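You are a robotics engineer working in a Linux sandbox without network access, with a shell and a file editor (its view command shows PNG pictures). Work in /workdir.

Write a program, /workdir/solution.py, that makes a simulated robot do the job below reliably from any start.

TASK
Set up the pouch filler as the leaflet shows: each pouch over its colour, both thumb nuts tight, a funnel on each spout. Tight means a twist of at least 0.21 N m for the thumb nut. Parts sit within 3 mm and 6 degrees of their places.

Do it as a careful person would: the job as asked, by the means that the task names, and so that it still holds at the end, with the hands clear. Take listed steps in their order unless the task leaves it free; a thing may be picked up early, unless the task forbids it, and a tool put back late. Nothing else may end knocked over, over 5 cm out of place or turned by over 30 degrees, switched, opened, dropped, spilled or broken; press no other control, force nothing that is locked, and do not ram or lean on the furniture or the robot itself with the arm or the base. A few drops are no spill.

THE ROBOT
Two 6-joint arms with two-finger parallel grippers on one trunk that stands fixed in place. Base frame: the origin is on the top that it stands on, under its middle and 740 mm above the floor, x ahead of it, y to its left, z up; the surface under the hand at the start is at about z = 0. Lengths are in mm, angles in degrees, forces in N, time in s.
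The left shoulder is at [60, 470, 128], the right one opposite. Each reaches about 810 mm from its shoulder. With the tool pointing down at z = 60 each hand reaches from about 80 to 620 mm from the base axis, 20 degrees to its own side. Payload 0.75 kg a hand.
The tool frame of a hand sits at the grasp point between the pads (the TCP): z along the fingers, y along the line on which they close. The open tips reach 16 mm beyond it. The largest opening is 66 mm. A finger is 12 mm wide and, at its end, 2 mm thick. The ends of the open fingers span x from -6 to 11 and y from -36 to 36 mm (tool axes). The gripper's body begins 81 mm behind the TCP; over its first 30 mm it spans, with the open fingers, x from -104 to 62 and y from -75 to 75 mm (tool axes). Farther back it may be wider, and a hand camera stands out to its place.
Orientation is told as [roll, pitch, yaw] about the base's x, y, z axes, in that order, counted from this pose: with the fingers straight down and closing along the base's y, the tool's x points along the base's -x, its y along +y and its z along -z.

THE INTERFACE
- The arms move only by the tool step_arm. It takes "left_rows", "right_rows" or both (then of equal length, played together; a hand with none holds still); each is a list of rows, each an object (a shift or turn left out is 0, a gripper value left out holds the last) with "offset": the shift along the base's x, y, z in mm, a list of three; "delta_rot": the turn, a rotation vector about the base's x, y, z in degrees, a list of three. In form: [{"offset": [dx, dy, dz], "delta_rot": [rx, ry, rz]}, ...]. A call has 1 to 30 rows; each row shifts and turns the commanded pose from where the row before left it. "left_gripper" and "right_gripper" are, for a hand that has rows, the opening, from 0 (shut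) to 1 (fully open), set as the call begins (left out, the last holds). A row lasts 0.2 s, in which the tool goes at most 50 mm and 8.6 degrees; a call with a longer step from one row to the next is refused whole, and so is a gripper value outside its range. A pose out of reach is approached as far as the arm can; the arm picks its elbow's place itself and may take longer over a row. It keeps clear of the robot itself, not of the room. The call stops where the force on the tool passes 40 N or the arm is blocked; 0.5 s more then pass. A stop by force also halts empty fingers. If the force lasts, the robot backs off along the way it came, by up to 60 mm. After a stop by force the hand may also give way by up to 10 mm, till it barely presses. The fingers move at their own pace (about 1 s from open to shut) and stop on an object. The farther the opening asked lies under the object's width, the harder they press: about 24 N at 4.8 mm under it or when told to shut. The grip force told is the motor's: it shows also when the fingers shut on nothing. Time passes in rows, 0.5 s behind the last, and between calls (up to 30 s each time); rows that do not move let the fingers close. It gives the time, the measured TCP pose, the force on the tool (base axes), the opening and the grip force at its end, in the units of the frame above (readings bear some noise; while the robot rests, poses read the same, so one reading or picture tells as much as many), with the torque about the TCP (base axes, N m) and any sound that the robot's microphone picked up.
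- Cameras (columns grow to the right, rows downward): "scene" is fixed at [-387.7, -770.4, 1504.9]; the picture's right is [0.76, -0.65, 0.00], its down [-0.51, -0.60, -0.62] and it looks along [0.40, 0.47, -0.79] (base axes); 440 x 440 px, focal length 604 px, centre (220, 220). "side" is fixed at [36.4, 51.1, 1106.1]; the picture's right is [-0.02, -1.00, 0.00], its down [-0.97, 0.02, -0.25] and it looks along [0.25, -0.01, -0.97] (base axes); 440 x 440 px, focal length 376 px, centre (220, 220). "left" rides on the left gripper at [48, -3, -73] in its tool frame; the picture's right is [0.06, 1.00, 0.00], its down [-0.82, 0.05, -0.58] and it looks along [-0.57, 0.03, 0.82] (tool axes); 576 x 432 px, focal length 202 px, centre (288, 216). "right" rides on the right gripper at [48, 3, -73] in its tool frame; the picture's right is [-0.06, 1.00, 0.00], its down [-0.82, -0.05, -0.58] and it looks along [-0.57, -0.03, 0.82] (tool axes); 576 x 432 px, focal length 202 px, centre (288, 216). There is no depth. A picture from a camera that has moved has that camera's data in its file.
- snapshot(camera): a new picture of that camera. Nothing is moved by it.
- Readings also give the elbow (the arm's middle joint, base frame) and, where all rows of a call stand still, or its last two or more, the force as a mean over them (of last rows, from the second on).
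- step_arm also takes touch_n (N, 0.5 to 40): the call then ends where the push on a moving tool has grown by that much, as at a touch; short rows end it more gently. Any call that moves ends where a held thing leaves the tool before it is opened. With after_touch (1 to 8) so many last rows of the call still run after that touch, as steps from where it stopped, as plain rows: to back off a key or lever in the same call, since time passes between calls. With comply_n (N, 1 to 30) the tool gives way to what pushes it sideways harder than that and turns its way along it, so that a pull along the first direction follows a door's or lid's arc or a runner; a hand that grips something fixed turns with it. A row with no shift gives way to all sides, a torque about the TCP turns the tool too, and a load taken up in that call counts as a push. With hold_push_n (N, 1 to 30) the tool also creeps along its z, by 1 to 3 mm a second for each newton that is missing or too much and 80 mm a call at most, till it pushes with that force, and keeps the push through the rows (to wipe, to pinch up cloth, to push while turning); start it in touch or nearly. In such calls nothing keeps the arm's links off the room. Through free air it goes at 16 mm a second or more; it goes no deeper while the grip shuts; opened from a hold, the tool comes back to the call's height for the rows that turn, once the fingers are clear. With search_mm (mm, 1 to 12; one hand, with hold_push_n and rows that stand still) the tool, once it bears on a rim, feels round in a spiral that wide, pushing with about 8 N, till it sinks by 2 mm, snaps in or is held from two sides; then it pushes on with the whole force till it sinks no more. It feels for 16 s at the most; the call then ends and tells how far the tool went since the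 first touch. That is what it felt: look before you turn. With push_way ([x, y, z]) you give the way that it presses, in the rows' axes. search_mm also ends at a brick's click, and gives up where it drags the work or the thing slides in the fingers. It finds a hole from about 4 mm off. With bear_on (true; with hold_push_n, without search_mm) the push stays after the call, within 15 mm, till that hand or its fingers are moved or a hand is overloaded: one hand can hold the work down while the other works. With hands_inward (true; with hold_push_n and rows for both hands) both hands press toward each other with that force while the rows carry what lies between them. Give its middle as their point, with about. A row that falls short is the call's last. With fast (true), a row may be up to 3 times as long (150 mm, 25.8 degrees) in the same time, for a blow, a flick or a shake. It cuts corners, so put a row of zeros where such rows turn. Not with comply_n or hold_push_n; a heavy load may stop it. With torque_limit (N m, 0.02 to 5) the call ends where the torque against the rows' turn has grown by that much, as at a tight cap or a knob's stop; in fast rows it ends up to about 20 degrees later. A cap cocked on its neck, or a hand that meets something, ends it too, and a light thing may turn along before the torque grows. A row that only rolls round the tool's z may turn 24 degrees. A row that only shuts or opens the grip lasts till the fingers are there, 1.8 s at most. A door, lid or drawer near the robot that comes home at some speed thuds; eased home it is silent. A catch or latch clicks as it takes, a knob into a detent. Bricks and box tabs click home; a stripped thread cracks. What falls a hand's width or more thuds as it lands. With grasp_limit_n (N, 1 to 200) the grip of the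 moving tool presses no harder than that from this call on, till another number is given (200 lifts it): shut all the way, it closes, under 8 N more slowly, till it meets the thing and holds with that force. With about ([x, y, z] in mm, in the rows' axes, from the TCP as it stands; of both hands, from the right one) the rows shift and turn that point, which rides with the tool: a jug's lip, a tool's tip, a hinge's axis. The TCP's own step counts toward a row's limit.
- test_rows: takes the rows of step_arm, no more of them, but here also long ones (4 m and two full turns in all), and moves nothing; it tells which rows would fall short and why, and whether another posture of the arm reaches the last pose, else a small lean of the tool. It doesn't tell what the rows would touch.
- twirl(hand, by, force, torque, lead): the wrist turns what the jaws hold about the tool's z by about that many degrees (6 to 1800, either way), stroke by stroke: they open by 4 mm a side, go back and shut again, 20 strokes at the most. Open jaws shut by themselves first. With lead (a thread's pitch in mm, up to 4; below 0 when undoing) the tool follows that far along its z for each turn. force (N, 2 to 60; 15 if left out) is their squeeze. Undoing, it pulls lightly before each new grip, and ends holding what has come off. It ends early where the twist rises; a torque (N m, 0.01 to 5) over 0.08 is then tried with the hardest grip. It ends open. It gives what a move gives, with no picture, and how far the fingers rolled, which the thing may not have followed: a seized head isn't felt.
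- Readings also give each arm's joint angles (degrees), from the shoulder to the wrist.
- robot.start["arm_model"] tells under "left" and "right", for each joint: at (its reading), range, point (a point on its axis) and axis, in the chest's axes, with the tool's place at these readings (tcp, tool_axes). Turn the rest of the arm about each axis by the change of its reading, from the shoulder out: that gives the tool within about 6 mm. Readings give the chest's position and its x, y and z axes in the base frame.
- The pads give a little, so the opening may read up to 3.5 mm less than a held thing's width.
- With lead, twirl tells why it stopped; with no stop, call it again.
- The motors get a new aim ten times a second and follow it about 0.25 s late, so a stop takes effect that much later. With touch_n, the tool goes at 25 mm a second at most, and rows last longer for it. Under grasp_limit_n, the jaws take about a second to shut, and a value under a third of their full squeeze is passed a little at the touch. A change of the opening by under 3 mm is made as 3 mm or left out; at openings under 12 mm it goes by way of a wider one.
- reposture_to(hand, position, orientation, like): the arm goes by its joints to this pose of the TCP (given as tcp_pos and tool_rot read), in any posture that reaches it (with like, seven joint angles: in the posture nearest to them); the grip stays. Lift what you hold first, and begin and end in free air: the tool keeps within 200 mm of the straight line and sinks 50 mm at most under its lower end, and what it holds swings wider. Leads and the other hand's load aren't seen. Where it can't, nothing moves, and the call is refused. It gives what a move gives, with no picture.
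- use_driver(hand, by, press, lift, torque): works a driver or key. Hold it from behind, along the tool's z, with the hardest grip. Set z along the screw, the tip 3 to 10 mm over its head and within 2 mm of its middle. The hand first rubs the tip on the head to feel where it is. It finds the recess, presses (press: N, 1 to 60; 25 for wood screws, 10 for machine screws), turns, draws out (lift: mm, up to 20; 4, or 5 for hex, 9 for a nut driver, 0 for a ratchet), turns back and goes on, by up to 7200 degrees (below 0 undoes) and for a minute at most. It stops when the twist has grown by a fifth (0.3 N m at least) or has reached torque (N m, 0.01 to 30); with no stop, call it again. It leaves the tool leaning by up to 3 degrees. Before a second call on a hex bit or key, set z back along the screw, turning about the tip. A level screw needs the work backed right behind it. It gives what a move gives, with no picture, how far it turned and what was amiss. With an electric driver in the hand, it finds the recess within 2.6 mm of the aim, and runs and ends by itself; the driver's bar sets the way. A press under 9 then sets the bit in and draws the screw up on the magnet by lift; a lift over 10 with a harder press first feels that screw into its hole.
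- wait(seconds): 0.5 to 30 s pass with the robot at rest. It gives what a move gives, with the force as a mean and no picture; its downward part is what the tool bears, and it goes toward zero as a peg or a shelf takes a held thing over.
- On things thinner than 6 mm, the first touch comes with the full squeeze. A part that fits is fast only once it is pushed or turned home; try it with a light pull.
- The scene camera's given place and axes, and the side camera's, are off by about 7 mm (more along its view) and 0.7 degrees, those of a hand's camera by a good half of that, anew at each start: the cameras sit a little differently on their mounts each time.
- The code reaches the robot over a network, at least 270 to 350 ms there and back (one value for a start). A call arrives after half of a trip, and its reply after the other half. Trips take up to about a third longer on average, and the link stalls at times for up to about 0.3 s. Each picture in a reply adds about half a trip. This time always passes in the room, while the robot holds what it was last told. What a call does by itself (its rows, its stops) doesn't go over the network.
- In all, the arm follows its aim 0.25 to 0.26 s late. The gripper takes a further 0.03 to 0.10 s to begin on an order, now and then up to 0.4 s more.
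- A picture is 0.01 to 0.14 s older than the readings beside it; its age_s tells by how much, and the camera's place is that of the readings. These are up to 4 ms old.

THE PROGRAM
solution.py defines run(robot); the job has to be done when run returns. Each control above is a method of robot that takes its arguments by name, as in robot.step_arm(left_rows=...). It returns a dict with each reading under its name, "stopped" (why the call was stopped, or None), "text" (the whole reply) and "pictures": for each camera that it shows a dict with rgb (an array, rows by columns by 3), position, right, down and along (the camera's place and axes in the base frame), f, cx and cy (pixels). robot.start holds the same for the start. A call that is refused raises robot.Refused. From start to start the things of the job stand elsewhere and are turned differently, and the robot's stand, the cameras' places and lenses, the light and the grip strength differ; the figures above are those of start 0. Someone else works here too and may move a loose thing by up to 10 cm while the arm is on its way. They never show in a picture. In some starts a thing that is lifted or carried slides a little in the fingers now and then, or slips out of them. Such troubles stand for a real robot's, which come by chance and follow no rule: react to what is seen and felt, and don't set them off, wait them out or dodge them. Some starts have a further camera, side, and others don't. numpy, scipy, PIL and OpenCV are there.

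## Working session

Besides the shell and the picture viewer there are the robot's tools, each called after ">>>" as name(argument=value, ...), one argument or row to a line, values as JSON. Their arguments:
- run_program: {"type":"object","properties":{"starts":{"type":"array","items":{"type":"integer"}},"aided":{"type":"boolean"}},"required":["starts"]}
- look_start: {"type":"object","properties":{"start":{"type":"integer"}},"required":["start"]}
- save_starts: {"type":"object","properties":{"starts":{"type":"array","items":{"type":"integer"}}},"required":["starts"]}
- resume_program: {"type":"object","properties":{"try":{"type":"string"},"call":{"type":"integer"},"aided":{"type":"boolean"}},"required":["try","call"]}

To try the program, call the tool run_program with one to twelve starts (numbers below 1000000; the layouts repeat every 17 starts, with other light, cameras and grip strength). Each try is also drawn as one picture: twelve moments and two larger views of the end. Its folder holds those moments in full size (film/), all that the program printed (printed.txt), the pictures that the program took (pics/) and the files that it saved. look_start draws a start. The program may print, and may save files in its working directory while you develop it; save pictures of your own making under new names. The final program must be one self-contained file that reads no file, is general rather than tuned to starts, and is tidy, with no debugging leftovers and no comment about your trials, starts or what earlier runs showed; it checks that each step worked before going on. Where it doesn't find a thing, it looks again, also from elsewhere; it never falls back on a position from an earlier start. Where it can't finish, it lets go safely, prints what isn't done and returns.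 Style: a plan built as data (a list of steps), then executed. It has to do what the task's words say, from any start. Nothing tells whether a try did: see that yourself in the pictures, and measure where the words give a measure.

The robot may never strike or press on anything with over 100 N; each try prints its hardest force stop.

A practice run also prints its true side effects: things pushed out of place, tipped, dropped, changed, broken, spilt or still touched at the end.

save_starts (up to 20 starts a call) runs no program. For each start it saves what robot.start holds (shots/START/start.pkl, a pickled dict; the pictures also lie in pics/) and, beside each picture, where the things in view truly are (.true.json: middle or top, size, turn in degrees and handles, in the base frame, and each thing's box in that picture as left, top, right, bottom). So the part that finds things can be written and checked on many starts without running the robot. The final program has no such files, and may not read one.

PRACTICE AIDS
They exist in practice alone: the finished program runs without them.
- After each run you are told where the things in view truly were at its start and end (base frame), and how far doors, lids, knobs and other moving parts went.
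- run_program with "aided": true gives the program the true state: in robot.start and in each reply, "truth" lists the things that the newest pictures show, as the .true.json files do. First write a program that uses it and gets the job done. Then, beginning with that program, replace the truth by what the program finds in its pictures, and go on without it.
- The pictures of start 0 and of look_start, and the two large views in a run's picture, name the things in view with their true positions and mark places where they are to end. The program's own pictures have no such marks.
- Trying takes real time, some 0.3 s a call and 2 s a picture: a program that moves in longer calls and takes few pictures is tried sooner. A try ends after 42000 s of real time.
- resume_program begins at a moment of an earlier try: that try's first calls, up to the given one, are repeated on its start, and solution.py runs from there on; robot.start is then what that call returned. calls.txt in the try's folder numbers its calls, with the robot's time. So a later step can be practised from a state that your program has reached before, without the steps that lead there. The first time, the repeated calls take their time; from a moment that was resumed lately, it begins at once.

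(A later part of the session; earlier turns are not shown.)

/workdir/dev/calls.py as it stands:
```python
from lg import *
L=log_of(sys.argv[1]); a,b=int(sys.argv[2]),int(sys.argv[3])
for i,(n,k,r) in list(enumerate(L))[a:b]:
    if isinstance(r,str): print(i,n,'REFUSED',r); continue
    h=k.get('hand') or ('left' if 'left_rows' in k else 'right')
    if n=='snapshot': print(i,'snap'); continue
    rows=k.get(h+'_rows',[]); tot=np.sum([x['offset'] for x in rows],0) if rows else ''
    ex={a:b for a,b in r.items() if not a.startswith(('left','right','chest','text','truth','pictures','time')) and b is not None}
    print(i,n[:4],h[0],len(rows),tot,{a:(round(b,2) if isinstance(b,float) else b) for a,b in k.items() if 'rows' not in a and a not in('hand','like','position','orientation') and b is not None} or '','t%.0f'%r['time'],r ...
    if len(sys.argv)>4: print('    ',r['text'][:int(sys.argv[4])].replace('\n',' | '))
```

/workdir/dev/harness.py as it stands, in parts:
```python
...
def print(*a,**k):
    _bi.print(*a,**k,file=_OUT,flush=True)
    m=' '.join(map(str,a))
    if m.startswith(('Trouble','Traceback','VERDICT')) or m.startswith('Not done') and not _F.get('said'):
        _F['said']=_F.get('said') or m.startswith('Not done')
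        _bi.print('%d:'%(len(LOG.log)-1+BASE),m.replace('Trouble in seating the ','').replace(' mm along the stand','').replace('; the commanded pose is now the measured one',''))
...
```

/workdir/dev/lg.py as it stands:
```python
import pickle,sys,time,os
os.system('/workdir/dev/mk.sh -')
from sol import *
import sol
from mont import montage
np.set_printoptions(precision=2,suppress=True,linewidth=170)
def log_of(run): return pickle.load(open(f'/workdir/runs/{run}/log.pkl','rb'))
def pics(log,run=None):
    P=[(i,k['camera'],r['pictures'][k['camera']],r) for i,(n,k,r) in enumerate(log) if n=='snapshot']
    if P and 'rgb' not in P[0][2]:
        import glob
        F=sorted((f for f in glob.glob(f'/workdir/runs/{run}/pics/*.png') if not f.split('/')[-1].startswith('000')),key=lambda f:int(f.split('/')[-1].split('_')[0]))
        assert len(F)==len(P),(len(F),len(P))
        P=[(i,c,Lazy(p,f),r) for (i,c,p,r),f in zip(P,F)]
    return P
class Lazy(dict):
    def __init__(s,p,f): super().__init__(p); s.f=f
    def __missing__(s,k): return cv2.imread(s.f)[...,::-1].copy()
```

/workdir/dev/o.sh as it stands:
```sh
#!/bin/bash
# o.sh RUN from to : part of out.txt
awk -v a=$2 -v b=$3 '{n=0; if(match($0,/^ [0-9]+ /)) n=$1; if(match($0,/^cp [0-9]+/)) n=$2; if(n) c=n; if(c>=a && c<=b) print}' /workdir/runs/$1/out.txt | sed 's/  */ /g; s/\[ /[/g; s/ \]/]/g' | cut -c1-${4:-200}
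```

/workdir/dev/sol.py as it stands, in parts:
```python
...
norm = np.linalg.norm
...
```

```bash
cd /workdir/dev; python3 calls.py 031_start145 619 645; echo; ./o.sh 031_start145 680 830 200 | head -60
```

```text
619 step r 5 [ -1.48   1.04 -12.03]  t1243 [365.6, -24.2, 156.8] [1.7, 0.3, 1.5] w 45.6 0.0 
620 step r 2 [-1.74  0.42 -5.1 ]  t1244 [364.6, -23.8, 152.7] [0.9, 0.5, 1.2] w 45.6 0.1 
621 step r 12 [0. 0. 0.]  t1248 [363.8, -24.3, 147.9] [1.8, 2.6, 0.9] w 45.6 0.0 
622 step r 3 [0. 0. 0.] {'grasp_limit_n': 200, 'right_gripper': 0.0} t1249 [365.3, -25.7, 147.7] [1.3, 0.2, 2.1] w 27.6 33.2 
623 step r 3 [0. 0. 0.] {'right_gripper': 0.0} t1251 [365.3, -25.7, 147.7] [1.2, 0.7, 1.8] w 27.6 32.4 
624 step r 30 [0. 0. 0.] {'torque_limit': 0.15} t1258 [365.1, -25.7, 146.8] [0.6, -1.1, 3.0] w 27.6 33.3 
625 step r 2 [ 2.84 -1.99  1.01]  t1259 [365.1, -25.6, 146.8] [-0.7, -3.2, -0.5] w 27.6 32.8 
626 step r 3 [0. 0. 0.] {'right_gripper': 0.7} t1260 [365.3, -25.6, 144.2] [1.7, 2.8, 0.9] w 45.6 0.0 
627 step r 12 [0. 0. 0.]  t1264 [365.5, -25.8, 145.0] [1.6, 3.4, 1.0] w 45.6 0.0 
628 step r 3 [0. 0. 0.] {'grasp_limit_n': 200, 'right_gripper': 0.0} t1266 [365.6, -25.7, 144.6] [2.2, 1.2, -0.4] w 26.4 32.4 
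629 step r 3 [0. 0. 0.] {'right_gripper': 0.0} t1267 [365.6, -25.7, 144.5] [0.7, 1.3, 0.5] w 26.4 32.7 
630 step r 30 [0. 0. 0.] {'torque_limit': 0.15} t1274 [364.9, -25.5, 142.8] [3.5, 4.2, 4.8] w 26.0 33.3 
631 step r 2 [-0.15  0.27 -4.  ]  t1275 [365.0, -25.6, 142.8] [2.0, 2.3, 7.7] w 26.0 33.1 
632 step r 3 [0. 0. 0.] {'right_gripper': 0.7} t1277 [364.8, -25.6, 142.9] [-1.8, -3.0, -1.5] w 46.0 0.0 
633 step r 12 [0. 0. 0.]  t1280 [395.8, -41.8, 142.3] [14.8, 7.3, 2.7] w 46.2 1.2 
634 step r 3 [0. 0. 0.] {'grasp_limit_n': 200, 'right_gripper': 0.0} t1282 [383.9, -31.5, 145.6] [11.4, 7.0, 3.6] w 0.0 24.1 
635 step r 3 [0. 0. 0.] {'right_gripper': 0.0} t1284 [383.9, -31.8, 145.7] [10.2, 7.6, 3.9] w 0.0 24.7 
636 step r 6 [18.99 -6.38  3.04]  t1286 [384.2, -31.5, 148.5] [-4.0, -4.2, -2.0] w 0.0 24.0 
637 step r 3 [0. 0. 0.] {'right_gripper': 0.23} t1288 [384.1, -31.2, 148.6] [-3.8, -5.1, -1.4] w 15.0 0.0 
638 step r 5 [-0.23 -0.36 12.58]  t1290 [384.3, -30.8, 148.2] [4.8, 6.4, 1.0] w 15.0 0.0 
639 step r 6 [ 0.33 -0.51 24.22]  t1292 [384.6, -30.7, 169.2] [1.6, 2.0, -0.6] w 15.0 0.0 
640 step r 7 [-2.21 -1.41 31.3 ]  t1294 [382.8, -32.3, 203.1] [4.5, 6.3, 2.7] w 15.0 0.1 
641 step r 2 [0.89 9.51 1.96]  t1295 [384.9, -23.4, 205.5] [4.4, 5.6, 2.1] w 15.0 0.1 
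642 step r 30 [ -53.87 -374.2    82.71]  t1302 [333.4, -397.2, 304.8] [2.2, 1.5, 0.8] w 15.0 0.2 
643 step r 2 [-3.29 -3.45 -0.34]  t1304 [329.3, -401.0, 304.7] [1.6, 1.0, 1.6] w 15.0 0.1 
644 step l 7 [  26.18 -126.58   -3.51] {'left_gripper': 1.0} t1306 [350.2, 275.5, 299.7] [-2.2, 1.6, -1.0] w 65.6 0.0 

cp 692 TIGHTEN right
 697 approach nut s0.90/26 e[2. 0.2 2.] y0.0 t0.0/0 slip [2.3 -1. -0. 0.4 0.5 -0.]
 700 approach nut s0.97/28 e[1.5 0. 1.9] y0.0 t0.0/0 slip [2. -0.9 0.2 0.5 0.6 -0.]
 703 approach nut s0.97/29 e[1. 0.2 2.4] y0.0 t0.0/0 slip [1. -0.4 0.5 0.5 0.5 0.1]
 twists [0. 0.16 0.25 0.23 0.3 0.32] idle 0.05 0.0
 strokes 5
 751 measure stand s0.98/46 e[0. 0. -0.8] y0.8 t0.0/0 nut s0.93/28 e[2.7 0.1 1.3] y0.0 t0.6/0 slip [2.2 -1.2 -0.2 0.5 0.6 0.1]
 result [0.7 0.1 1.4 0.1 0.6 13.3]
cp 752 STEP funnel left 0.1 [545. 530.] [352. 42.] lean 10>10 tilt 0>0
 757 approach funnel s0.87/51 e[-6.9 3. -0.2] y0.0 t0.0/0 slip [0.5 -0.5 -0.7 0.1 0.3 0.]
 760 approach funnel s0.85/54 e[-6.5 2.9 0.] y0.0 t0.0/0 slip [1. -0.8 -0.3 0.1 0.2 0.]
 763 approach funnel s0.86/55 e[-6.3 2.9 0.3] y0.0 t0.0/0 slip [1.2 -0.9 0.3 0.1 0.1 0.]
 gripped 50.6 [0. 0.5 -1.7] 32.3
 follow funnel 0.65>0.93 [-1.6 -0.1 0.2 -0. 0.5 1.3]
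 772 pick funnel s0.93/45 e[-6.6 4.1 0.8] y0.0 t0.7/0 slip [0.7 0.2 0.2 0.2 0.1 0.1]
 779 seat stand s0.96/47 e[0. 0. -0.8] y0.8 t0.0/0 funnel s0.97/36 e[1.7 0.4 -0.] y0.0 t0.3/0 slip [3.1 -0.5 -0.1 0.2 0.5 0.1]
 781 seat stand s0.98/42 e[0. 0. -0.8] y0.8 t0.0/0 funnel s0.97/33 e[1.6 0.4 0.7] y0.0 t0.5/0 slip [2.6 0.6 -0.1 -0.1 0.4 0.]
 over [-0.4 0.8 16.9] z4 [1.1 1. 6.4] press [1.2 1. -0.3] end [1.2 1. -0.3 -0.3 -0.2 -0.1]
 795 measure stand s0.98/40 e[0. 0. -0.8] y0.8 t0.0/0 funnel s0.97/28 e[1.9 -0.4 -0.2] y0.0 t0.4/0 slip [2.6 0.5 0. -0.1 0.4 -0.]
 result [-0.3 -0.1 -0.2 -0.4 0.1 -0.]
cp 796 STEP funnel left 0.1 [101. 283.] [351. 99.] lean 10>10 tilt 0>0
 800 approach funnel s0.83/52 e[-3.6 -3.4 -2.] y0.0 t0.0/0 slip [0. -0. -2.4 0. 0. 0.]
 803 approach funnel s0.84/53 e[-3.7 -3.2 -1.8] y0.0 t0.0/0 slip [0. -0. -2. -0. 0. 0.]
 806 approach funnel s0.79/56 e[-3.7 -3.2 -1.6] y0.0 t0.0/0 slip [-0. 0. -1.7 0.1 0. -0.]
 gripped 49.8 [-1.3 0.2 -1.6] 32.8
 follow funnel 0.60>0.79 [-1.5 -0.1 0.3 -0.1 0.2 5.4]
 813 pick funnel s0.80/49 e[-3.4 -3. 0.6] y0.0 t1.2/1 slip [0. 0. 0. 0. 0. 0.]
 819 seat stand s0.98/46 e[0. 0. -0.8] y0.8 t0.0/0 funnel s0.97/36 e[1. -0.1 0.2] y0.0 t0.4/0 slip [2.9 -0.4 -0. 0.1 0.5 0.1]
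 821 seat stand s0.98/40 e[0. 0. -0.8] y0.8 t0.0/0 funnel s0.95/20 e[1.2 0.5 1.] y0.0 t0.4/1 slip [2.3 0.6 -0.2 -0.1 0.5 0.2]
 over [-0.1 0. 15.8] z4 [0.6 1. 5.4] press [1.3 0.7 -0.2] end [1.3 0.7 -0.2 -0.6 0. 0.4]
```

```bash
cd /workdir/dev; ./o.sh 031_start116 520 560 220; echo ...;  ./o.sh 031_start116 860 1030 220 | head -90
```

```text
 524 pick carrot s0.05/71 e[1.1 1.1 -0.5] y-2.0 t0.5/1 slip [-1. -0.4 -0.7 0.1 0.1 -0.]
 530 seat stand s0.96/45 e[0. 0. -0.9] y0.6 t0.0/0 carrot s0.00/55 e[1.2 0.5 -1.3] y-2.3 t0.3/0 slip [0.6 0.2 -0.2 0.1 0.2 -0.]
 532 seat stand s0.97/29 e[0. 0. -0.9] y0.6 t0.0/0 carrot s0.00/55 e[1.7 0.8 -1.1] y-2.4 t0.3/0 slip [0.4 0.4 -0.5 0.1 0.2 -0.]
 over [0.2 -0.7 41.5] z4 [0.5 -0.5 5.6] end [0.1 -0.1 1.6 -0.1 -0.2 0.]
 546 measure stand s0.87/46 e[0. 0. -0.9] y0.6 t0.0/0 carrot s0.77/32 e[-0.6 0.9 -1.5] y0.1 t0.0/0 slip [0.1 0.4 -0. 0. 0.2 -0.]
 result [-0.5 1.3 -0.5 0. 0. 2.5]
cp 547 STEP bridge right 0.4 [183. 44.] [353. 13.] lean 15>15 tilt 0>0
 551 approach bridge s0.97/98 e[-0.8 1.1 0.] y0.1 t0.0/0 slip [-0.9 2. 0.1 -0. 0. 0.1]
 554 approach bridge s0.97/99 e[0.1 -0.8 0.] y-0.1 t0.0/0 slip [-0.1 0.2 0. -0. -0. 0.]
 557 approach bridge s0.96/96 e[0.2 -1. 0.1] y-0.0 t0.0/0 slip [-0. 0. -0. -0. 0. -0.]
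 gripped 43.6 [1.3 0.8 -0.1] 33.1
...
 860 approach nut s0.88/26 e[0.1 0.5 0.6] y0.0 t0.0/0 slip [0.7 -0.8 -0.7 0.2 -0.1 0.]
 863 approach nut s0.97/27 e[0.1 0.6 1.2] y0.0 t0.0/0 slip [0.8 -1. -0.6 0.3 -0.1 0.]
 866 approach nut s0.97/29 e[0.1 0.2 1.4] y0.0 t0.0/0 slip [1. -1.2 -0.4 0.4 0. 0.]
 twists [0. 0.21 0.25 0.31 0.32] idle 0.05 0.0
 strokes 8
 931 measure stand s0.85/44 e[2. 1. -0.9] y0.6 t0.0/0 nut s0.93/27 e[2.7 0.5 1.5] y0.0 t0.4/0 slip [1. -0.3 -1.1 -0.1 -0.2 0.3]
 result [0.2 -0.5 1.7 0.4 -0.2 16.8]
cp 932 STEP funnel right 0.9 [498. -50.] [353. -76.] lean 30>30 tilt 0>0
 937 approach funnel s0.88/57 e[1.5 2.5 -0.4] y0.0 t0.0/0 slip [0.5 1.6 -0.7 0.1 0.1 0.1]
 940 approach funnel s0.92/59 e[1.7 2.9 -0.8] y0.0 t0.0/0 slip [0.9 2. -1.1 0.2 0. 0.1]
 943 approach funnel s0.94/62 e[2. 1.3 -0.6] y0.0 t0.0/0 slip [1.3 0.4 -1.1 0.2 0.1 0.2]
 missed 50.5 [0.2 0.8 4.2]
 959 approach funnel s0.97/57 e[0.5 1.5 -0.9] y0.0 t0.0/0 slip [0.7 1.2 -1.2 0.2 0.2 0.]
 962 approach funnel s0.97/58 e[1.1 2.2 -0.8] y0.0 t0.0/0 slip [1. 2. -1.3 0.2 0.2 0.2]
 964 approach funnel s0.98/63 e[1.1 3.8 -0.7] y0.0 t0.0/0 slip [1. 3.7 -1.1 0.2 0.1 0.4]
 gripped 50.5 [-0.6 1.3 0.7] 33.2
 follow funnel 0.75>0.94 [-1. 0.4 0. 0.7 0.1 0.6]
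 971 pick funnel s0.92/38 e[0.6 2.1 -0.7] y0.0 t1.1/1 slip [0.3 1.7 -0.8 0.2 0.1 0.]
 follow funnel 0.76>0.96 [0.1 0.1 -0.2 1.2 1.6 1.8]
 976 seat stand s0.89/43 e[2. 1. -0.9] y0.6 t0.0/0 funnel s0.97/29 e[0.9 0.4 -0.7] y0.0 t2.2/0 slip [1. 0.3 -0.6 0.1 -0.2 0.2]
 979 seat stand s0.97/30 e[2. 1. -0.9] y0.6 t0.0/0 funnel s0.83/27 e[0.8 -0.2 0.2] y0.0 t0.2/2 slip [0.2 0.2 0.3 -0.1 -0.5 0.2]
 over [-1.1 0.3 16.8] z4 [-0.6 0.6 9.4] peck [3.1 0.7 9.9] peck [-1.7 2.9 9.6] peck [3.6 -0. 9.6] peck [1.9 3.8 9.6] peck [0.2 -0.7 9.6] peck [2.8 3.7 9.8] peck [-2.4 -0.4 7.] press [-2.4 -0.1 0.5] end [-2.4 -0.1 0.5 0.7
```

```bash
cd /workdir/dev; cat lg.py; cat > t32.py <<'EOF'
from lg import *
import glob,os
for run in sorted(glob.glob('/workdir/runs/%s*'%sys.argv[1])):
    run=os.path.basename(run)
    try: L=log_of(run)
    except Exception as e: print(run,'no log'); continue
    seq=[];last=-99
    for i,(n,k,r) in enumerate(L):
        if isinstance(r,dict) and k.get('torque_limit'):
            h='left' if 'left_rows' in k else 'right'
            if i-last>14: seq.append([])
            last=i
            # reading after the roll back (3 calls earlier) and after the turn
            b=L[i-3][2]
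            seq[-1].append((i,np.array(b[h+'_tcp_pos']),np.array(b[h+'_force']),np.array(r[h+'_tcp_pos'])))
    for s in seq:
        p0=s[0][1]
        print(run,s[0][0],'z0 %.1f'%p0[2],'dz',' '.join('%.1f'%(a[1][2]-p0[2]) for a in s),'| dxy',' '.join('%.1f'%norm(a[1][:2]-s[0][3][:2]) for a in s),'| fz',' '.join('%.0f'%a[2][2] for a in s))
EOF
python3 t32.py 031; grep -n "nut" src/b_shapes.py src/e_planning.py; grep -n "POST_\|BRIDGE_THICK" src/b_shapes.py
```

```text
import pickle,sys,time,os
os.system('/workdir/dev/mk.sh -')
from sol import *
import sol
from mont import montage
np.set_printoptions(precision=2,suppress=True,linewidth=170)
def log_of(run): return pickle.load(open(f'/workdir/runs/{run}/log.pkl','rb'))
def pics(log,run=None):
    P=[(i,k['camera'],r['pictures'][k['camera']],r) for i,(n,k,r) in enumerate(log) if n=='snapshot']
    if P and 'rgb' not in P[0][2]:
        import glob
        F=sorted((f for f in glob.glob(f'/workdir/runs/{run}/pics/*.png') if not f.split('/')[-1].startswith('000')),key=lambda f:int(f.split('/')[-1].split('_')[0]))
        assert len(F)==len(P),(len(F),len(P))
        P=[(i,c,Lazy(p,f),r) for (i,c,p,r),f in zip(P,F)]
    return P
class Lazy(dict):
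    def __init__(s,p,f): super().__init__(p); s.f=f
    def __missing__(s,k): return cv2.imread(s.f)[...,::-1].copy()
031_start116 640 z0 153.5 dz 0.0 -0.3 -0.5 -1.0 -1.3 -1.1 -1.1 -1.6 -1.1 | dxy 1.1 0.0 1.3 1.2 2.3 0.2 0.1 1.0 0.9 | fz 0 -1 0 0 -1 -2 -1 -2 0
031_start116 872 z0 153.3 dz 0.0 0.4 -0.2 -0.6 -1.1 -1.9 -2.0 -2.6 -2.7 | dxy 4.6 0.1 2.7 3.7 3.6 2.8 3.6 1.8 1.8 | fz -1 -1 1 -0 0 -0 0 1 -1
031_start117 463 z0 152.0 dz 0.0 -0.5 -1.1 -1.8 -2.3 -2.9 -3.5 -4.5 -4.7 | dxy 2.0 0.4 0.6 1.1 1.1 1.9 2.1 1.3 1.6 | fz -0 0 0 1 -1 0 1 1 -0
031_start117 577 z0 151.1 dz 0.0 -0.8 -1.5 -1.8 -1.8 -2.3 -2.8 -3.1 -3.6 | dxy 2.0 0.4 0.9 1.4 1.0 1.6 1.7 1.5 0.9 | fz -0 0 -1 -1 -0 -1 0 0 0
031_start118 690 z0 151.7 dz 0.0 -0.8 -1.3 -2.4 -2.7 -3.6 -4.4 -5.4 | dxy 1.0 0.4 1.7 1.6 0.5 1.4 1.0 0.9 | fz -0 0 0 -0 0 -0 -0 -0
031_start118 802 z0 152.5 dz 0.0 -0.7 -0.8 -1.0 -1.3 -1.6 -2.1 -2.5 -2.5 | dxy 1.6 0.3 0.6 0.9 0.5 0.5 0.6 0.2 0.6 | fz 1 -1 1 -0 -0 -0 0 0 0
031_start119 414 z0 152.3 dz 0.0 -0.8 -1.5 -1.5 -1.9 -2.7 -3.0 -3.3 -3.7 | dxy 3.3 0.5 0.9 0.9 1.1 1.3 1.1 1.1 1.6 | fz -0 -0 -0 -0 0 -1 1 2 0
031_start119 534 z0 155.0 dz 0.0 -1.6 -2.8 -4.0 -4.7 -6.0 -6.0 -8.0 -7.8 | dxy 1.2 1.0 1.0 1.7 2.4 2.0 1.3 1.5 2.3 | fz 0 0 0 -1 0 -1 -0 -1 -0
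031_start120 483 z0 151.4 dz 0.0 -0.3 -0.6 -0.7 -0.8 0.0 -0.1 -0.3 -0.5 | dxy 4.5 0.1 1.0 2.1 1.6 2.0 1.0 1.7 1.3 | fz 0 -0 -0 0 -0 -0 -0 -1 0
031_start120 602 z0 155.9 dz 0.0 -1.0 -2.1 -2.6 -3.6 -4.2 -6.0 -6.3 -6.8 | dxy 1.8 1.0 0.6 1.0 0.5 0.5 0.7 1.2 1.1 | fz -0 0 -0 -1 0 1 0 -1 0
031_start121 629 z0 156.4 dz 0.0 -1.9 -3.1 -3.7 -4.8 -5.9 -7.5 -8.3 -9.5 | dxy 1.0 0.1 0.1 0.5 0.2 0.9 0.9 0.4 0.1 | fz -0 -0 -1 -0 -2 0 -0 -1 0
031_start121 746 z0 155.3 dz 0.0 -1.4 -1.7 -1.9 -1.9 -2.0 -2.4 -2.1 -1.9 | dxy 1.9 0.5 0.9 0.8 0.5 0.4 0.7 0.2 1.6 | fz 0 -0 0 -1 -1 -0 0 -0 0
031_start122 652 z0 151.3 dz 0.0 -0.1 0.0 -0.5 -0.9 -1.4 -2.1 -1.5 -1.7 | dxy 1.1 0.3 0.4 1.1 1.0 0.9 1.1 1.1 0.6 | fz 2 -1 -0 -0 1 0 0 0 -1
031_start122 772 z0 151.4 dz 0.0 -0.5 -1.4 -2.2 -3.1 -3.7 -4.7 -5.5 -6.1 | dxy 1.5 0.6 2.6 2.0 2.1 1.3 1.8 1.4 1.7 | fz -1 -0 -0 -1 0 0 1 1 1
031_start123 596 z0 150.0 dz 0.0 -1.1 -1.3 -1.7 -2.3 -2.7 -3.0 -2.9 -2.9 | dxy 0.6 0.7 1.1 1.3 1.2 1.2 1.4 1.6 1.2 | fz 2 -0 -1 0 -0 -0 -0 -1 -0
031_start123 714 z0 157.2 dz 0.0 1.8 1.8 1.4 1.4 1.5 0.6 0.4 -0.2 | dxy 2.9 1.7 0.6 0.9 1.0 0.7 0.1 0.7 0.4 | fz 0 0 -1 -1 0 -1 -1 1 0
031_start128 572 z0 152.5 dz 0.0 -0.2 -0.2 -0.6 -0.8 -1.3 -1.5 -2.0 -2.3 | dxy 2.4 0.6 2.4 2.4 1.9 2.4 1.9 1.0 0.6 | fz 1 -1 -1 0 1 -0 -1 -1 0
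031_start128 778 z0 145.0 dz 0.0 -0.5 | dxy 3.1 0.9 | fz -1 0
031_start128 819 z0 149.8 dz 0.0 -3.3 -4.6 -4.9 -6.8 -5.0 | dxy 5.2 0.0 2.7 4.2 3.5 4.6 | fz 0 0 -0 0 3 -1
031_start128 865 z0 143.4 dz 0.0 | dxy 0.7 | fz -1
031_start132 436 z0 152.1 dz 0.0 -0.6 -0.8 -0.9 -1.5 -2.2 -2.0 -2.3 -2.5 | dxy 1.0 1.2 2.2 2.7 1.8 1.5 0.5 0.9 0.6 | fz -1 0 -0 -0 1 1 -1 0 -1
031_start132 550 z0 152.6 dz 0.0 -0.8 -1.3 -1.4 -2.0 -2.6 -2.4 -2.7 -2.6 | dxy 1.4 0.5 2.0 0.9 1.1 0.9 1.2 1.3 0.6 | fz 1 0 -0 -1 2 -0 0 0 0
031_start145 427 z0 152.7 dz 0.0 -0.6 -1.4 -1.4 -2.0 -2.3 -2.9 -2.6 -3.0 | dxy 1.5 0.6 1.1 1.9 1.1 0.8 0.9 1.4 1.2 | fz 0 0 -1 -0 0 0 0 1 0
031_start145 624 z0 147.9 dz 0.0 -2.9 | dxy 1.9 0.4 | fz 1 1
031_start145 709 z0 150.4 dz 0.0 0.2 -1.1 -2.6 -3.3 -4.8 | dxy 1.9 0.5 0.9 0.9 0.6 0.4 | fz 1 1 1 -1 -1 1
031_start162 425 z0 152.6 dz 0.0 -0.7 -1.3 -2.5 -3.3 -4.2 -4.8 -5.5 -6.2 | dxy 1.8 1.0 2.1 1.0 1.2 2.1 1.4 2.2 3.1 | fz 1 0 -1 -0 1 0 1 -0 -0
031_start162 633 z0 149.5 dz 0.0 3.7 2.9 2.5 1.4 -2.4 -1.9 -4.9 -5.4 -6.6 | dxy 0.5 0.9 1.6 0.8 1.9 1.8 1.4 1.3 0.4 1.4 | fz -1 -1 1 2 -1 -1 2 -1 -1 1
src/e_planning.py:27:    "nut": Part(NUT, 2, turns(45), pinches(9.5, [22.5], [0], PAD[0]),
123:POST_X, POST_SHOULDER, POST_TOP, DECK = 150.0, 119.3, 141.0, 14.0
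125:BRIDGE_THICK = 10.0
129:    *[("pale", lathe((radius, low), (radius, high), x=x, sides=12)) for x in (-POST_X, POST_X)
130:      for radius, low, high in ((8, DECK, POST_SHOULDER), (3.9, POST_SHOULDER, 140.4))],
133:BRIDGE = Shape(("blue", block(336.3, 44, 0, BRIDGE_THICK)), trusted=lambda x, y, z: z > 1,
134:               holes=[rim(12.65, BRIDGE_THICK, x, 16) for x in SLOTS_X]
135:               + [rim(5.1, BRIDGE_THICK, x, 8) for x in (-POST_X, POST_X)])
```

```bash
cd /workdir/dev; sed -n 1,60p src/e_planning.py; sed -n 118,172p src/b_shapes.py; grep -n "^PAD" src/*.py
```

```text
# ------------------------------------------------------------- grasps and free ways

Part = namedtuple("Part", "shape count turns grasps spares widths opening squeeze entry")
Move = namedtuple("Move", "purpose cost arm thing pick place target opening")


def pinches(z, headings, leans, off_centre=0.0):
    """Tool poses, in a part's frame, that put the pads on its axis at height z."""
    return np.array([shift(z=z) @ spin(Z, heading) @ spin(Y, lean) @ FINGERS_DOWN
                     @ shift(off_centre) @ shift(*-PAD) for heading in headings for lean in leans])


NONE = np.zeros((0, 4, 4))
SPOUT_PINCHES = (pinches(106, (80, 90, 100), range(-60, 1, 10)),
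                 pinches(106, range(0, 180, 15), range(-110, 111, 10)))
BRIDGE_PINCHES = (pinches(8, [0], range(-35, 36, 5)),
                  np.concatenate([shift(x) @ pinches(8, [0], range(-40, 41, 20)) for x in (-35, 35)]))
FUNNEL_PINCHES = (pinches(47, [0], range(-100, 101, 10)),
                  np.r_[pinches(47, [0], range(110, 251, 10)), pinches(13, [0], range(85, 276, 15))])
PARTS = {
    "rack": Part(RACK, 1, turns(180), pinches(26, [90], range(-30, 31, 10)), NONE, [18.5], 38, 200, 50),
    "kale": Part(POUCHES["kale"], 2, turns(180), *SPOUT_PINCHES, [13], 38, 10, 75),
    "carrot": Part(POUCHES["carrot"], 2, turns(180), *SPOUT_PINCHES, [13], 38, 10, 75),
    "bridge": Part(BRIDGE, 1, turns(180), *BRIDGE_PINCHES, [44], 58, 200, 45),
    "nut": Part(NUT, 2, turns(45), pinches(9.5, [22.5], [0], PAD[0]),
                pinches(12, [22.5], range(-180, 180, 5)), [28], 46, 200, 40),
    "funnel": Part(FUNNEL, 4, turns(15), *FUNNEL_PINCHES, [52.6, 31.6], 66, 200, 65)}
FINGERTIPS = pinches(9, range(0, 360, 30), (-40, -20, 0, 20))
HOVER = 55

ARM_BALLS = {1: np.array([(0, 0, z, 45) for z in (150, 225, 300)]),
             2: np.array([(x, 0, 0, 42) for x in range(0, 301, 60)])}
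BODY_BALLS = [(48, 0, -88, 22), (-82, 0, -112, 31), (-45, 0, -118, 26), (0, 0, -135, 40), (0, 0, -170, 36),
              *[(0, y, -98, 25) for y in (-52, -26, 0, 26, 52)]]
FINGER_BALLS = np.concatenate([
    np.array(tip) + np.outer([0, 0.1, 0.22, 0.4, 0.65, 1], np.subtract(root, tip)) for tip, root in (
        ((9, 1, 16.7, 0), (9, 36, -37, 2)), ((9, 1, 16.7, 0), (21, 8, -46, 2)),
        ((-1.3, 1, 16, 0), (-26, 8, -57, 2)), ((-1.3, 2, 16, 0), (-21, 29, -57, 2)),
        ((4, 3, 10, 2), (-2, 19, -62, 24)))])
KNUCKLE_BALLS = [(15, 29, -49, 8), (-19, 29, -60, 8)]


def hand_balls(opening, held=None):
    """Balls (x, y, z, radius) in the tool frame that cover the hand and what it holds."""
    finger = np.r_[FINGER_BALLS, KNUCKLE_BALLS] + (0, opening / 2, 0, 0)
    balls = [BODY_BALLS, finger, finger * (1, -1, 1, 1)]
    if held:
        skin = carry(held.pose, held.shape.skin)
        balls.append(np.c_[skin, np.full(len(skin), 2)])
    return np.concatenate(balls)


def gaps_to(things, room, points, radii):
    """The least distance of each set of balls to the table, the room and each of the things."""
    gaps = [(points[..., Z] - radii).min(-1), (room.distance(points) - radii).min(-1)]
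    for thing in things:
        corners = carry(thing.pose, thing.shape.corners)
        outside = np.maximum(corners.min(0) - points, points - corners.max(0)).max(-1) - radii
    pieces = blade, block(50, 66, -68, -41, y=41), np.r_[blade[[0, 3, 4]], [(22, 8, -46)]]
    return Shape(*[("dark", piece * (1, sign, 1)) for piece in pieces],
                 trusted=lambda x, y, z: (z > -25) & (abs(y) < 14))


POST_X, POST_SHOULDER, POST_TOP, DECK = 150.0, 119.3, 141.0, 14.0
SLOTS_X = 57.0 * np.array([-1.5, -0.5, 0.5, 1.5])
BRIDGE_THICK = 10.0

STAND = Shape(
    ("pale", block(334.9, 130.1, 0, DECK)),
    *[("pale", lathe((radius, low), (radius, high), x=x, sides=12)) for x in (-POST_X, POST_X)
      for radius, low, high in ((8, DECK, POST_SHOULDER), (3.9, POST_SHOULDER, 140.4))],
    trusted=lambda x, y, z: (z > 110) | (z > DECK - 0.01) & ((abs(x) > 165) | (abs(y) > 60)))
RACK = Shape(("white", block(235.7, 103, 0, 40.3)), trusted=lambda x, y, z: z > 25)
BRIDGE = Shape(("blue", block(336.3, 44, 0, BRIDGE_THICK)), trusted=lambda x, y, z: z > 1,
               holes=[rim(12.65, BRIDGE_THICK, x, 16) for x in SLOTS_X]
               + [rim(5.1, BRIDGE_THICK, x, 8) for x in (-POST_X, POST_X)])
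KNOB = lathe((15.2, 6), (15.2, 19.2), sides=8)
NUT = Shape(("dark", KNOB), ("brass", lathe((9, 0), (9, 6), sides=8)), period=45,
            trusted=lambda x, y, z: (np.hypot(x, y) > 12) | (z < 1),
            rests=(np.eye(4), lying(spin(Y, 90) @ spin(Z, 22.5), KNOB), lying(spin(Y, 180), KNOB)))
FUNNEL_PIECES = [lathe((26.3, 56.3), (26.3, 40), (13.5, 18)), lathe((15.8, 9.5), (15.8, 17)),
                 lathe((10.5, 0), (10.5, 18))]
FUNNEL = Shape(*[("pale", piece) for piece in FUNNEL_PIECES], period=0,
               rests=(np.eye(4), lying(spin(Y, 72), np.concatenate(FUNNEL_PIECES))))
POUCHES = {colour: pouch_shape(colour) for colour in ("kale", "carrot")}
HOLDER = Shape(("dark", block(134.7, 134.7, 0, 13.7)), trusted=lambda x, y, z: z > 13, period=90)
FINGERS = {sign: finger_shape(sign) for sign in (-1, 1)}
PAD = np.array([3.8, 0.0, 12.3])


class Thing:
    """A shape with a pose: in the base frame, or in the tool frame of the arm that bears it."""

    def __init__(self, name, shape, pose, bearer=None):
        self.name, self.shape, self.pose, self.bearer = name, shape, pose, bearer
        self.error = np.zeros(6)

    @property
    def middle(self):
        return carry(self.pose, self.shape.middle[None])[0]

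    def top_over(self, points):
        """The points of its upper side above or below these, and of the table where it has none."""
        columns = points[:, None] * (1, 1, 0) + np.outer(np.arange(self.middle[Z] + 60, 0, -1), UP)
        inside = self.shape.distance(carry(inv(self.pose), columns)) < 0
        return columns[np.arange(len(points)), np.where(inside.any(1), inside.argmax(1), -1)]

    @property
    def pivot(self):
        """The frame in which its pose is in doubt: upright at its origin, or along it at the pads."""
        if self.bearer:
            return shift(*PAD) @ spin(Y, np.degrees(np.arctan2(self.pose[0, 2], self.pose[2, 2])))
        return shift(*self.pose[:3, 3])
src/b_shapes.py:147:PAD = np.array([3.8, 0.0, 12.3])
```

```bash
cd /workdir/dev; ./o.sh 031_start128 740 880 220; python3 calls.py 031_start128 772 800; python3 calls.py 031_start128 812 872
```

```text
 742 seat stand s0.97/32 e[0. 0. -0.4] y0.4 t0.0/0 nut s0.94/16 e[1.4 0.2 0.4] y0.0 t5.0/5 slip [-0.3 1. -0.9 0.2 0. -0.1]
 744 seat bridge s0.88/34 e[-1. 1. 0.7] y0.4 t0.0/0 nut s0.88/16 e[0.8 -0.1 0.9] y0.0 t1.7/2 slip [-0.7 1.1 0.2 0.1 -0.1 -0.1]
 over [-0.7 0.7 7.6] z4 [0.1 -0.3 4.3] press [-0.6 0.4 3.9] search [-1.7 -0. 0.7] wiggle 0.0 end [-1.7 0.1 0.6 0. -0.8 0.2]
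 762 measure bridge s0.93/57 e[-1. 1. 0.7] y0.4 t0.0/0 nut s0.93/27 e[0.3 0.4 2.2] y0.0 t0.4/0 slip [-0.6 2.2 -0. 0. -0. -0.1]
 result [-0.8 0.2 1.9 -0.2 -0.4 0.2]
cp 763 TIGHTEN right
 766 approach nut s0.78/26 e[1.1 0.2 -0.1] y0.0 t0.0/0 slip [-0. 1. 0.8 -0.2 -0.1 -0.3]
 769 approach nut s0.89/27 e[0. 1.5 1.5] y0.0 t0.0/0 slip [-0.3 0.9 0.2 -0.2 -0.2 -0.4]
 772 approach nut s0.93/28 e[-0.1 1.6 2.] y0.0 t0.0/0 slip [-0.1 0.9 0.9 -0.2 -0.3 -0.3]
 twists [0. 0.03 0.04 0.03 0.1 0.06 0.22 0.31 0.41] idle 0.03 0.0
 strokes 1
 799 measure stand s0.74/70 e[0. 0. -0.4] y0.4 t0.0/0 nut s0.88/27 e[0.4 0.6 2.6] y0.0 t0.5/0 slip [0.5 1.8 0.9 -0. -0.2 -0.1]
 result [-0.7 0.3 7.3 -0.5 -0.2 -14.1]
cp 800 TIGHTEN right
 806 approach nut s0.93/26 e[0.9 0.2 3.2] y0.0 t0.5/0 slip [-1.4 1.1 1.1 -0.1 -0.1 -0.1]
 809 approach nut s0.97/27 e[1.4 -0.1 3.7] y0.0 t0.5/0 slip [-1.1 0.7 1.7 -0.2 0.1 -0.2]
 812 approach nut s0.97/28 e[1.5 -0.1 3.7] y0.0 t0.5/0 slip [-0.9 0.7 1.4 -0.3 0.1 -0.2]
 twists [0. 0.02 0.01 0.03 0.04 0.03 0.02 -0.02 0.02 0.04] idle 0.03 0.0
 twists [0. 0.24 0.33 0.29] idle 0.03 0.0
 strokes 5
 875 measure stand s0.82/69 e[0. 0. -0.4] y0.4 t0.0/0 nut s0.87/27 e[0.5 0.5 1.6] y0.0 t0.4/0 slip [0.3 1.5 0.4 -0. -0.1 -0.2]
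 result [-0.6 0.3 1.4 -0.3 -0.2 4.3]
cp 876 STEP funnel left 0.1 [101. 282.] [358. 47.] lean 10>10 tilt 0>0
772 snap
773 step r 2 [ 3.31 -2.36 -8.8 ]  t1461 [364.5, -24.5, 156.7] [-1.9, -2.3, 0.0] w 45.6 0.1 
774 step r 2 [ 1.67 -0.36 -8.88]  t1462 [365.8, -25.0, 149.7] [-0.1, -0.2, 1.0] w 45.6 0.0 
775 step r 12 [0. 0. 0.]  t1466 [367.7, -25.7, 145.0] [-2.5, -3.7, -0.9] w 45.6 0.0 
776 step r 3 [0. 0. 0.] {'grasp_limit_n': 200, 'right_gripper': 0.0} t1467 [366.7, -25.2, 145.0] [-2.4, -2.0, 0.3] w 26.7 27.5 
777 step r 3 [0. 0. 0.] {'right_gripper': 0.0} t1469 [366.7, -25.2, 145.0] [-2.0, -3.2, 0.1] w 26.7 28.1 
778 step r 30 [0. 0. 0.] {'torque_limit': 0.15} t1476 [364.9, -24.4, 143.2] [-2.3, -3.2, -0.5] w 26.3 27.9 
779 step r 2 [-3.9   2.38  0.02]  t1477 [364.8, -24.7, 143.0] [3.1, 2.0, 4.6] w 26.3 28.4 
780 step r 3 [0. 0. 0.] {'right_gripper': 0.7} t1479 [364.2, -24.4, 142.5] [2.1, 3.1, 2.9] w 46.3 0.0 
781 step r 12 [0. 0. 0.]  t1482 [365.8, -24.1, 144.5] [1.6, 2.2, 0.2] w 46.3 0.1 
782 step r 3 [0. 0. 0.] {'grasp_limit_n': 200, 'right_gripper': 0.0} t1484 [366.9, -25.4, 143.4] [1.3, -0.9, 1.5] w 26.6 28.1 
783 step r 3 [0. 0. 0.] {'right_gripper': 0.0} t1485 [366.9, -25.4, 143.4] [1.1, 1.5, 0.5] w 26.5 27.7 
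784 step r 30 [0. 0. 0.] {'torque_limit': 0.15} t1491 [364.4, -26.5, 142.2] [-0.5, -0.5, 3.7] w 26.2 28.1 {'stopped': 'stopped in row 22 (right hand): the torque grew by the amount asked; the commanded pose is now the measured one', 'stopped in row 22 (right hand)': 'the torque grew by the amount asked; the commanded pose is now the measured one'}
785 repo r 0   t1492 [364.4, -26.5, 142.3] [0.1, -0.1, 1.1] w 26.2 27.9 
786 step r 1 [0. 0. 0.]  t1493 [364.3, -26.5, 142.2] [2.2, 3.2, 6.7] w 26.2 27.2 
787 step r 1 [0. 0. 0.]  t1494 [364.4, -26.3, 142.3] [-2.4, -4.8, -0.5] w 26.2 28.1 
788 step r 1 [0. 0. 0.]  t1495 [364.3, -26.3, 142.2] [0.1, -1.6, 0.1] w 26.2 28.2 
789 step r 1 [0. 0. 0.]  t1496 [364.3, -26.3, 142.2] [-1.8, -3.2, -0.2] w 26.2 27.7 
790 step r 1 [0. 0. 0.]  t1497 [364.4, -26.2, 142.2] [-3.7, -6.1, -0.7] w 26.2 28.1 
791 step r 1 [0. 0. 0.]  t1498 [364.3, -26.3, 142.2] [-1.3, -4.3, -0.5] w 26.2 28.3 
792 step r 1 [0. 0. 0.]  t1499 [364.3, -26.2, 142.2] [-0.8, -3.6, 0.3] w 26.2 27.9 
793 step r 1 [0. 0. 0.]  t1500 [364.2, -26.2, 142.2] [1.3, 0.0, 1.1] w 26.2 28.4 
794 step r 2 [-0.2  0.3  0. ]  t1502 [364.2, -26.3, 142.1] [1.3, 2.9, 7.2] w 26.2 27.7 
795 step r 3 [0. 0. 0.] {'right_gripper': 0.62} t1503 [364.9, -28.0, 143.1] [-2.4, -3.2, -1.3] w 41.2 0.1 
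796 step r 5 [-0.23 -0.36 12.55]  t1505 [365.3, -26.8, 144.2] [1.3, 2.7, 0.5] w 41.2 0.0 
797 step r 5 [ 0.13 -2.2  15.63]  t1507 [365.2, -26.6, 158.1] [1.5, 4.1, -0.6] w 41.2 0.0 
798 step r 5 [-0.51 -1.72 12.51]  t1509 [364.3, -27.5, 172.7] [2.8, 6.5, 1.1] w 41.2 0.0 
799 snap
812 snap
813 step r 5 [  0.31  -2.56 -10.57]  t1533 [364.7, -27.1, 153.6] [1.0, 1.6, 1.1] w 46.2 0.2 
814 step r 2 [ 4.09  1.77 -2.64]  t1534 [368.6, -26.6, 149.7] [-3.3, -4.8, -1.3] w 46.2 0.0 
815 step r 2 [-3.11  2.25 -0.57]  t1535 [368.8, -26.3, 149.4] [-3.5, -4.7, -1.3] w 46.2 0.0 
816 step r 2 [0. 0. 0.]  t1536 [368.8, -25.5, 149.8] [0.2, -0.1, 0.0] w 46.2 0.1 
817 step r 3 [0. 0. 0.] {'grasp_limit_n': 200, 'right_gripper': 0.0} t1538 [369.0, -25.3, 149.8] [-3.8, -7.1, -0.6] w 27.7 28.2 
818 step r 3 [0. 0. 0.] {'right_gripper': 0.0} t1540 [369.0, -25.3, 149.8] [-3.8, -6.1, 0.3] w 27.7 28.5 
819 step r 30 [0. 0. 0.] {'torque_limit': 0.15} t1548 [364.6, -22.5, 148.4] [0.1, 1.0, 4.5] w 27.7 28.3 
820 step r 2 [-2.36  1.62  1.82]  t1550 [364.6, -22.6, 148.4] [2.8, 2.2, 4.1] w 27.7 28.3 
821 step r 3 [0. 0. 0.] {'right_gripper': 0.7} t1551 [364.8, -22.3, 148.1] [1.8, 3.1, 1.6] w 45.6 0.1 
822 step r 12 [0. 0. 0.]  t1555 [364.6, -22.5, 146.5] [1.2, 0.6, 0.4] w 45.6 0.1 
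823 step r 3 [0. 0. 0.] {'grasp_limit_n': 200, 'right_gripper': 0.0} t1557 [366.7, -25.6, 146.6] [-1.3, -3.8, 0.2] w 28.2 28.6 
824 step r 3 [0. 0. 0.] {'right_gripper': 0.0} t1558 [366.7, -25.6, 146.6] [-1.2, -2.6, 0.8] w 28.2 28.4 
825 step r 30 [0. 0. 0.] {'torque_limit': 0.15} t1565 [365.4, -25.2, 146.2] [-4.3, -7.3, 0.1] w 27.8 28.2 
826 step r 2 [ 0.83 -2.67 -2.25]  t1566 [365.4, -25.2, 146.3] [-3.0, -5.5, 0.1] w 27.8 28.4 
827 step r 3 [0. 0. 0.] {'right_gripper': 0.7} t1568 [365.4, -25.2, 146.4] [-1.5, -2.7, -0.1] w 45.8 0.1 
828 step r 12 [0. 0. 0.]  t1571 [365.8, -24.9, 145.2] [0.6, -1.0, -0.5] w 45.8 0.0 
829 step r 3 [0. 0. 0.] {'grasp_limit_n': 200, 'right_gripper': 0.0} t1573 [366.0, -25.6, 145.1] [1.9, 0.4, 1.2] w 27.9 27.7 
830 step r 3 [0. 0. 0.] {'right_gripper': 0.0} t1574 [366.0, -25.6, 145.1] [0.6, 0.3, -0.3] w 27.9 27.6 
831 step r 30 [0. 0. 0.] {'torque_limit': 0.15} t1581 [365.6, -25.2, 144.6] [-2.0, -3.2, -0.1] w 27.7 28.3 
832 step r 2 [ 0.21  0.01 -1.61]  t1583 [365.6, -25.3, 144.6] [-4.0, -4.9, -0.2] w 27.7 28.1 
833 step r 3 [0. 0. 0.] {'right_gripper': 0.7} t1584 [365.7, -25.2, 144.7] [-1.3, -3.0, -1.0] w 45.6 0.0 
834 step r 12 [0. 0. 0.]  t1588 [366.6, -26.2, 144.9] [1.0, 0.5, 0.5] w 45.6 0.1 
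835 step r 3 [0. 0. 0.] {'grasp_limit_n': 200, 'right_gripper': 0.0} t1589 [365.9, -25.5, 145.9] [-2.7, -3.3, -0.2] w 27.8 28.2 
836 step r 3 [0. 0. 0.] {'right_gripper': 0.0} t1591 [365.9, -25.5, 145.9] [-2.1, -3.4, -0.3] w 27.8 28.0 
837 step r 30 [0. 0. 0.] {'torque_limit': 0.15} t1598 [365.6, -25.7, 145.4] [-2.5, -5.2, -0.2] w 27.7 28.3 
838 step r 2 [-0.01 -0.52  0.78]  t1599 [365.6, -25.8, 145.3] [0.5, 2.5, 3.5] w 27.7 27.7 
839 step r 3 [0. 0. 0.] {'right_gripper': 0.7} t1601 [365.6, -25.6, 145.0] [2.0, 2.8, 2.2] w 45.6 0.1 
840 step r 12 [0. 0. 0.]  t1604 [365.6, -25.9, 143.0] [2.7, 3.7, 2.9] w 45.6 0.1 
841 step r 3 [0. 0. 0.] {'grasp_limit_n': 200, 'right_gripper': 0.0} t1606 [365.5, -25.6, 143.0] [0.0, 0.4, 0.6] w 27.7 28.2 
842 step r 3 [0. 0. 0.] {'right_gripper': 0.0} t1608 [365.5, -25.6, 143.0] [-0.7, -0.2, -0.4] w 27.7 28.2 
843 step r 30 [0. 0. 0.] {'torque_limit': 0.15} t1615 [365.8, -25.4, 143.1] [-5.1, -7.8, -0.7] w 27.7 27.6 
844 step r 2 [ 0.21  0.31 -2.32]  t1616 [365.7, -25.5, 143.1] [-2.3, -3.7, 1.3] w 27.7 28.3 
845 step r 3 [0. 0. 0.] {'right_gripper': 0.7} t1618 [364.3, -24.3, 143.4] [-0.1, 0.8, 0.9] w 45.6 0.1 
846 step r 12 [0. 0. 0.]  t1622 [367.0, -26.4, 144.8] [-3.2, -5.1, -1.4] w 45.6 0.0 
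847 step r 3 [0. 0. 0.] {'grasp_limit_n': 200, 'right_gripper': 0.0} t1624 [366.8, -25.5, 143.4] [3.2, 4.1, 2.8] w 27.7 27.9 
848 step r 3 [0. 0. 0.] {'right_gripper': 0.0} t1625 [366.8, -25.5, 143.4] [3.4, 4.3, 3.4] w 27.7 28.1 
849 step r 30 [0. 0. 0.] {'torque_limit': 0.15} t1630 [364.9, -26.1, 142.9] [-0.9, -0.7, 0.3] w 27.7 28.1 {'stopped': 'stopped in row 21 (right hand): the torque grew by the amount asked; the commanded pose is now the measured one', 'stopped in row 21 (right hand)': 'the torque grew by the amount asked; the commanded pose is now the measured one'}
850 repo r 0   t1631 [364.8, -26.2, 142.8] [3.4, 3.5, 7.7] w 27.7 27.9 
851 step r 1 [0. 0. 0.]  t1632 [364.8, -26.2, 142.8] [1.9, 4.0, 6.1] w 27.7 27.9 
852 step r 1 [0. 0. 0.]  t1633 [364.8, -26.2, 142.7] [1.4, 3.6, 7.3] w 27.7 28.6 
853 step r 1 [0. 0. 0.]  t1634 [364.8, -26.1, 142.8] [2.3, 2.4, 2.7] w 27.7 27.8 
854 step r 1 [0. 0. 0.]  t1635 [364.8, -26.0, 142.8] [0.2, 1.4, -0.1] w 27.7 28.1 
855 step r 1 [0. 0. 0.]  t1636 [364.8, -26.0, 142.8] [1.2, 1.0, 1.3] w 27.7 28.0 
856 step r 1 [0. 0. 0.]  t1637 [364.7, -26.1, 142.7] [3.2, 6.0, 6.7] w 27.7 28.0 
857 step r 1 [0. 0. 0.]  t1638 [364.7, -26.1, 142.7] [3.7, 5.4, 6.9] w 27.7 28.1 
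858 step r 1 [0. 0. 0.]  t1640 [364.9, -25.8, 142.9] [-1.0, -2.0, -0.1] w 27.7 27.8 
859 step r 1 [0. 0. 0.]  t1641 [364.8, -25.8, 142.9] [0.0, -2.0, 0.3] w 27.7 28.2 
860 step r 2 [-0.09  0.31  0.02]  t1642 [364.8, -25.9, 142.7] [1.3, 1.0, 0.7] w 27.7 28.0 
861 step r 3 [0. 0. 0.] {'right_gripper': 0.7} t1644 [365.6, -26.1, 143.0] [2.2, 3.2, 3.2] w 45.6 0.2 
862 step r 8 [0. 0. 0.]  t1646 [366.0, -26.5, 143.4] [-1.0, -2.5, -1.2] w 45.6 0.1 
863 step r 3 [0. 0. 0.] {'grasp_limit_n': 200, 'right_gripper': 0.0} t1648 [365.5, -25.7, 143.7] [1.0, 1.1, 0.4] w 27.7 28.0 
864 step r 3 [0. 0. 0.] {'right_gripper': 0.0} t1650 [365.5, -25.7, 143.7] [0.1, 0.4, -0.4] w 27.7 28.1 
865 step r 30 [0. 0. 0.] {'torque_limit': 0.15} t1654 [365.8, -25.8, 143.3] [1.3, 3.2, 5.0] w 27.7 28.0 {'stopped': 'stopped in row 20 (right hand): the torque grew by the amount asked; the commanded pose is now the measured one', 'stopped in row 20 (right hand)': 'the torque grew by the amount asked; the commanded pose is now the measured one'}
866 repo r 0   t1656 [365.8, -25.8, 143.3] [1.5, 4.0, 7.4] w 27.7 28.4 
867 step r 1 [0. 0. 0.]  t1657 [365.8, -25.8, 143.3] [2.4, 3.2, 5.4] w 27.7 28.2 
868 step r 1 [0. 0. 0.]  t1658 [365.9, -25.8, 143.3] [2.2, 2.2, 3.2] w 27.7 27.7 
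869 step r 1 [0. 0. 0.]  t1659 [365.8, -25.8, 143.3] [2.8, 1.4, 4.2] w 27.7 28.3 
870 step r 2 [0.01 0.01 0.01]  t1660 [365.8, -25.9, 143.2] [1.9, 3.7, 7.1] w 27.7 27.9 
871 step r 3 [0. 0. 0.] {'right_gripper': 0.65} t1662 [367.2, -26.6, 142.6] [2.5, 2.0, 6.2] w 42.2 0.0 
```

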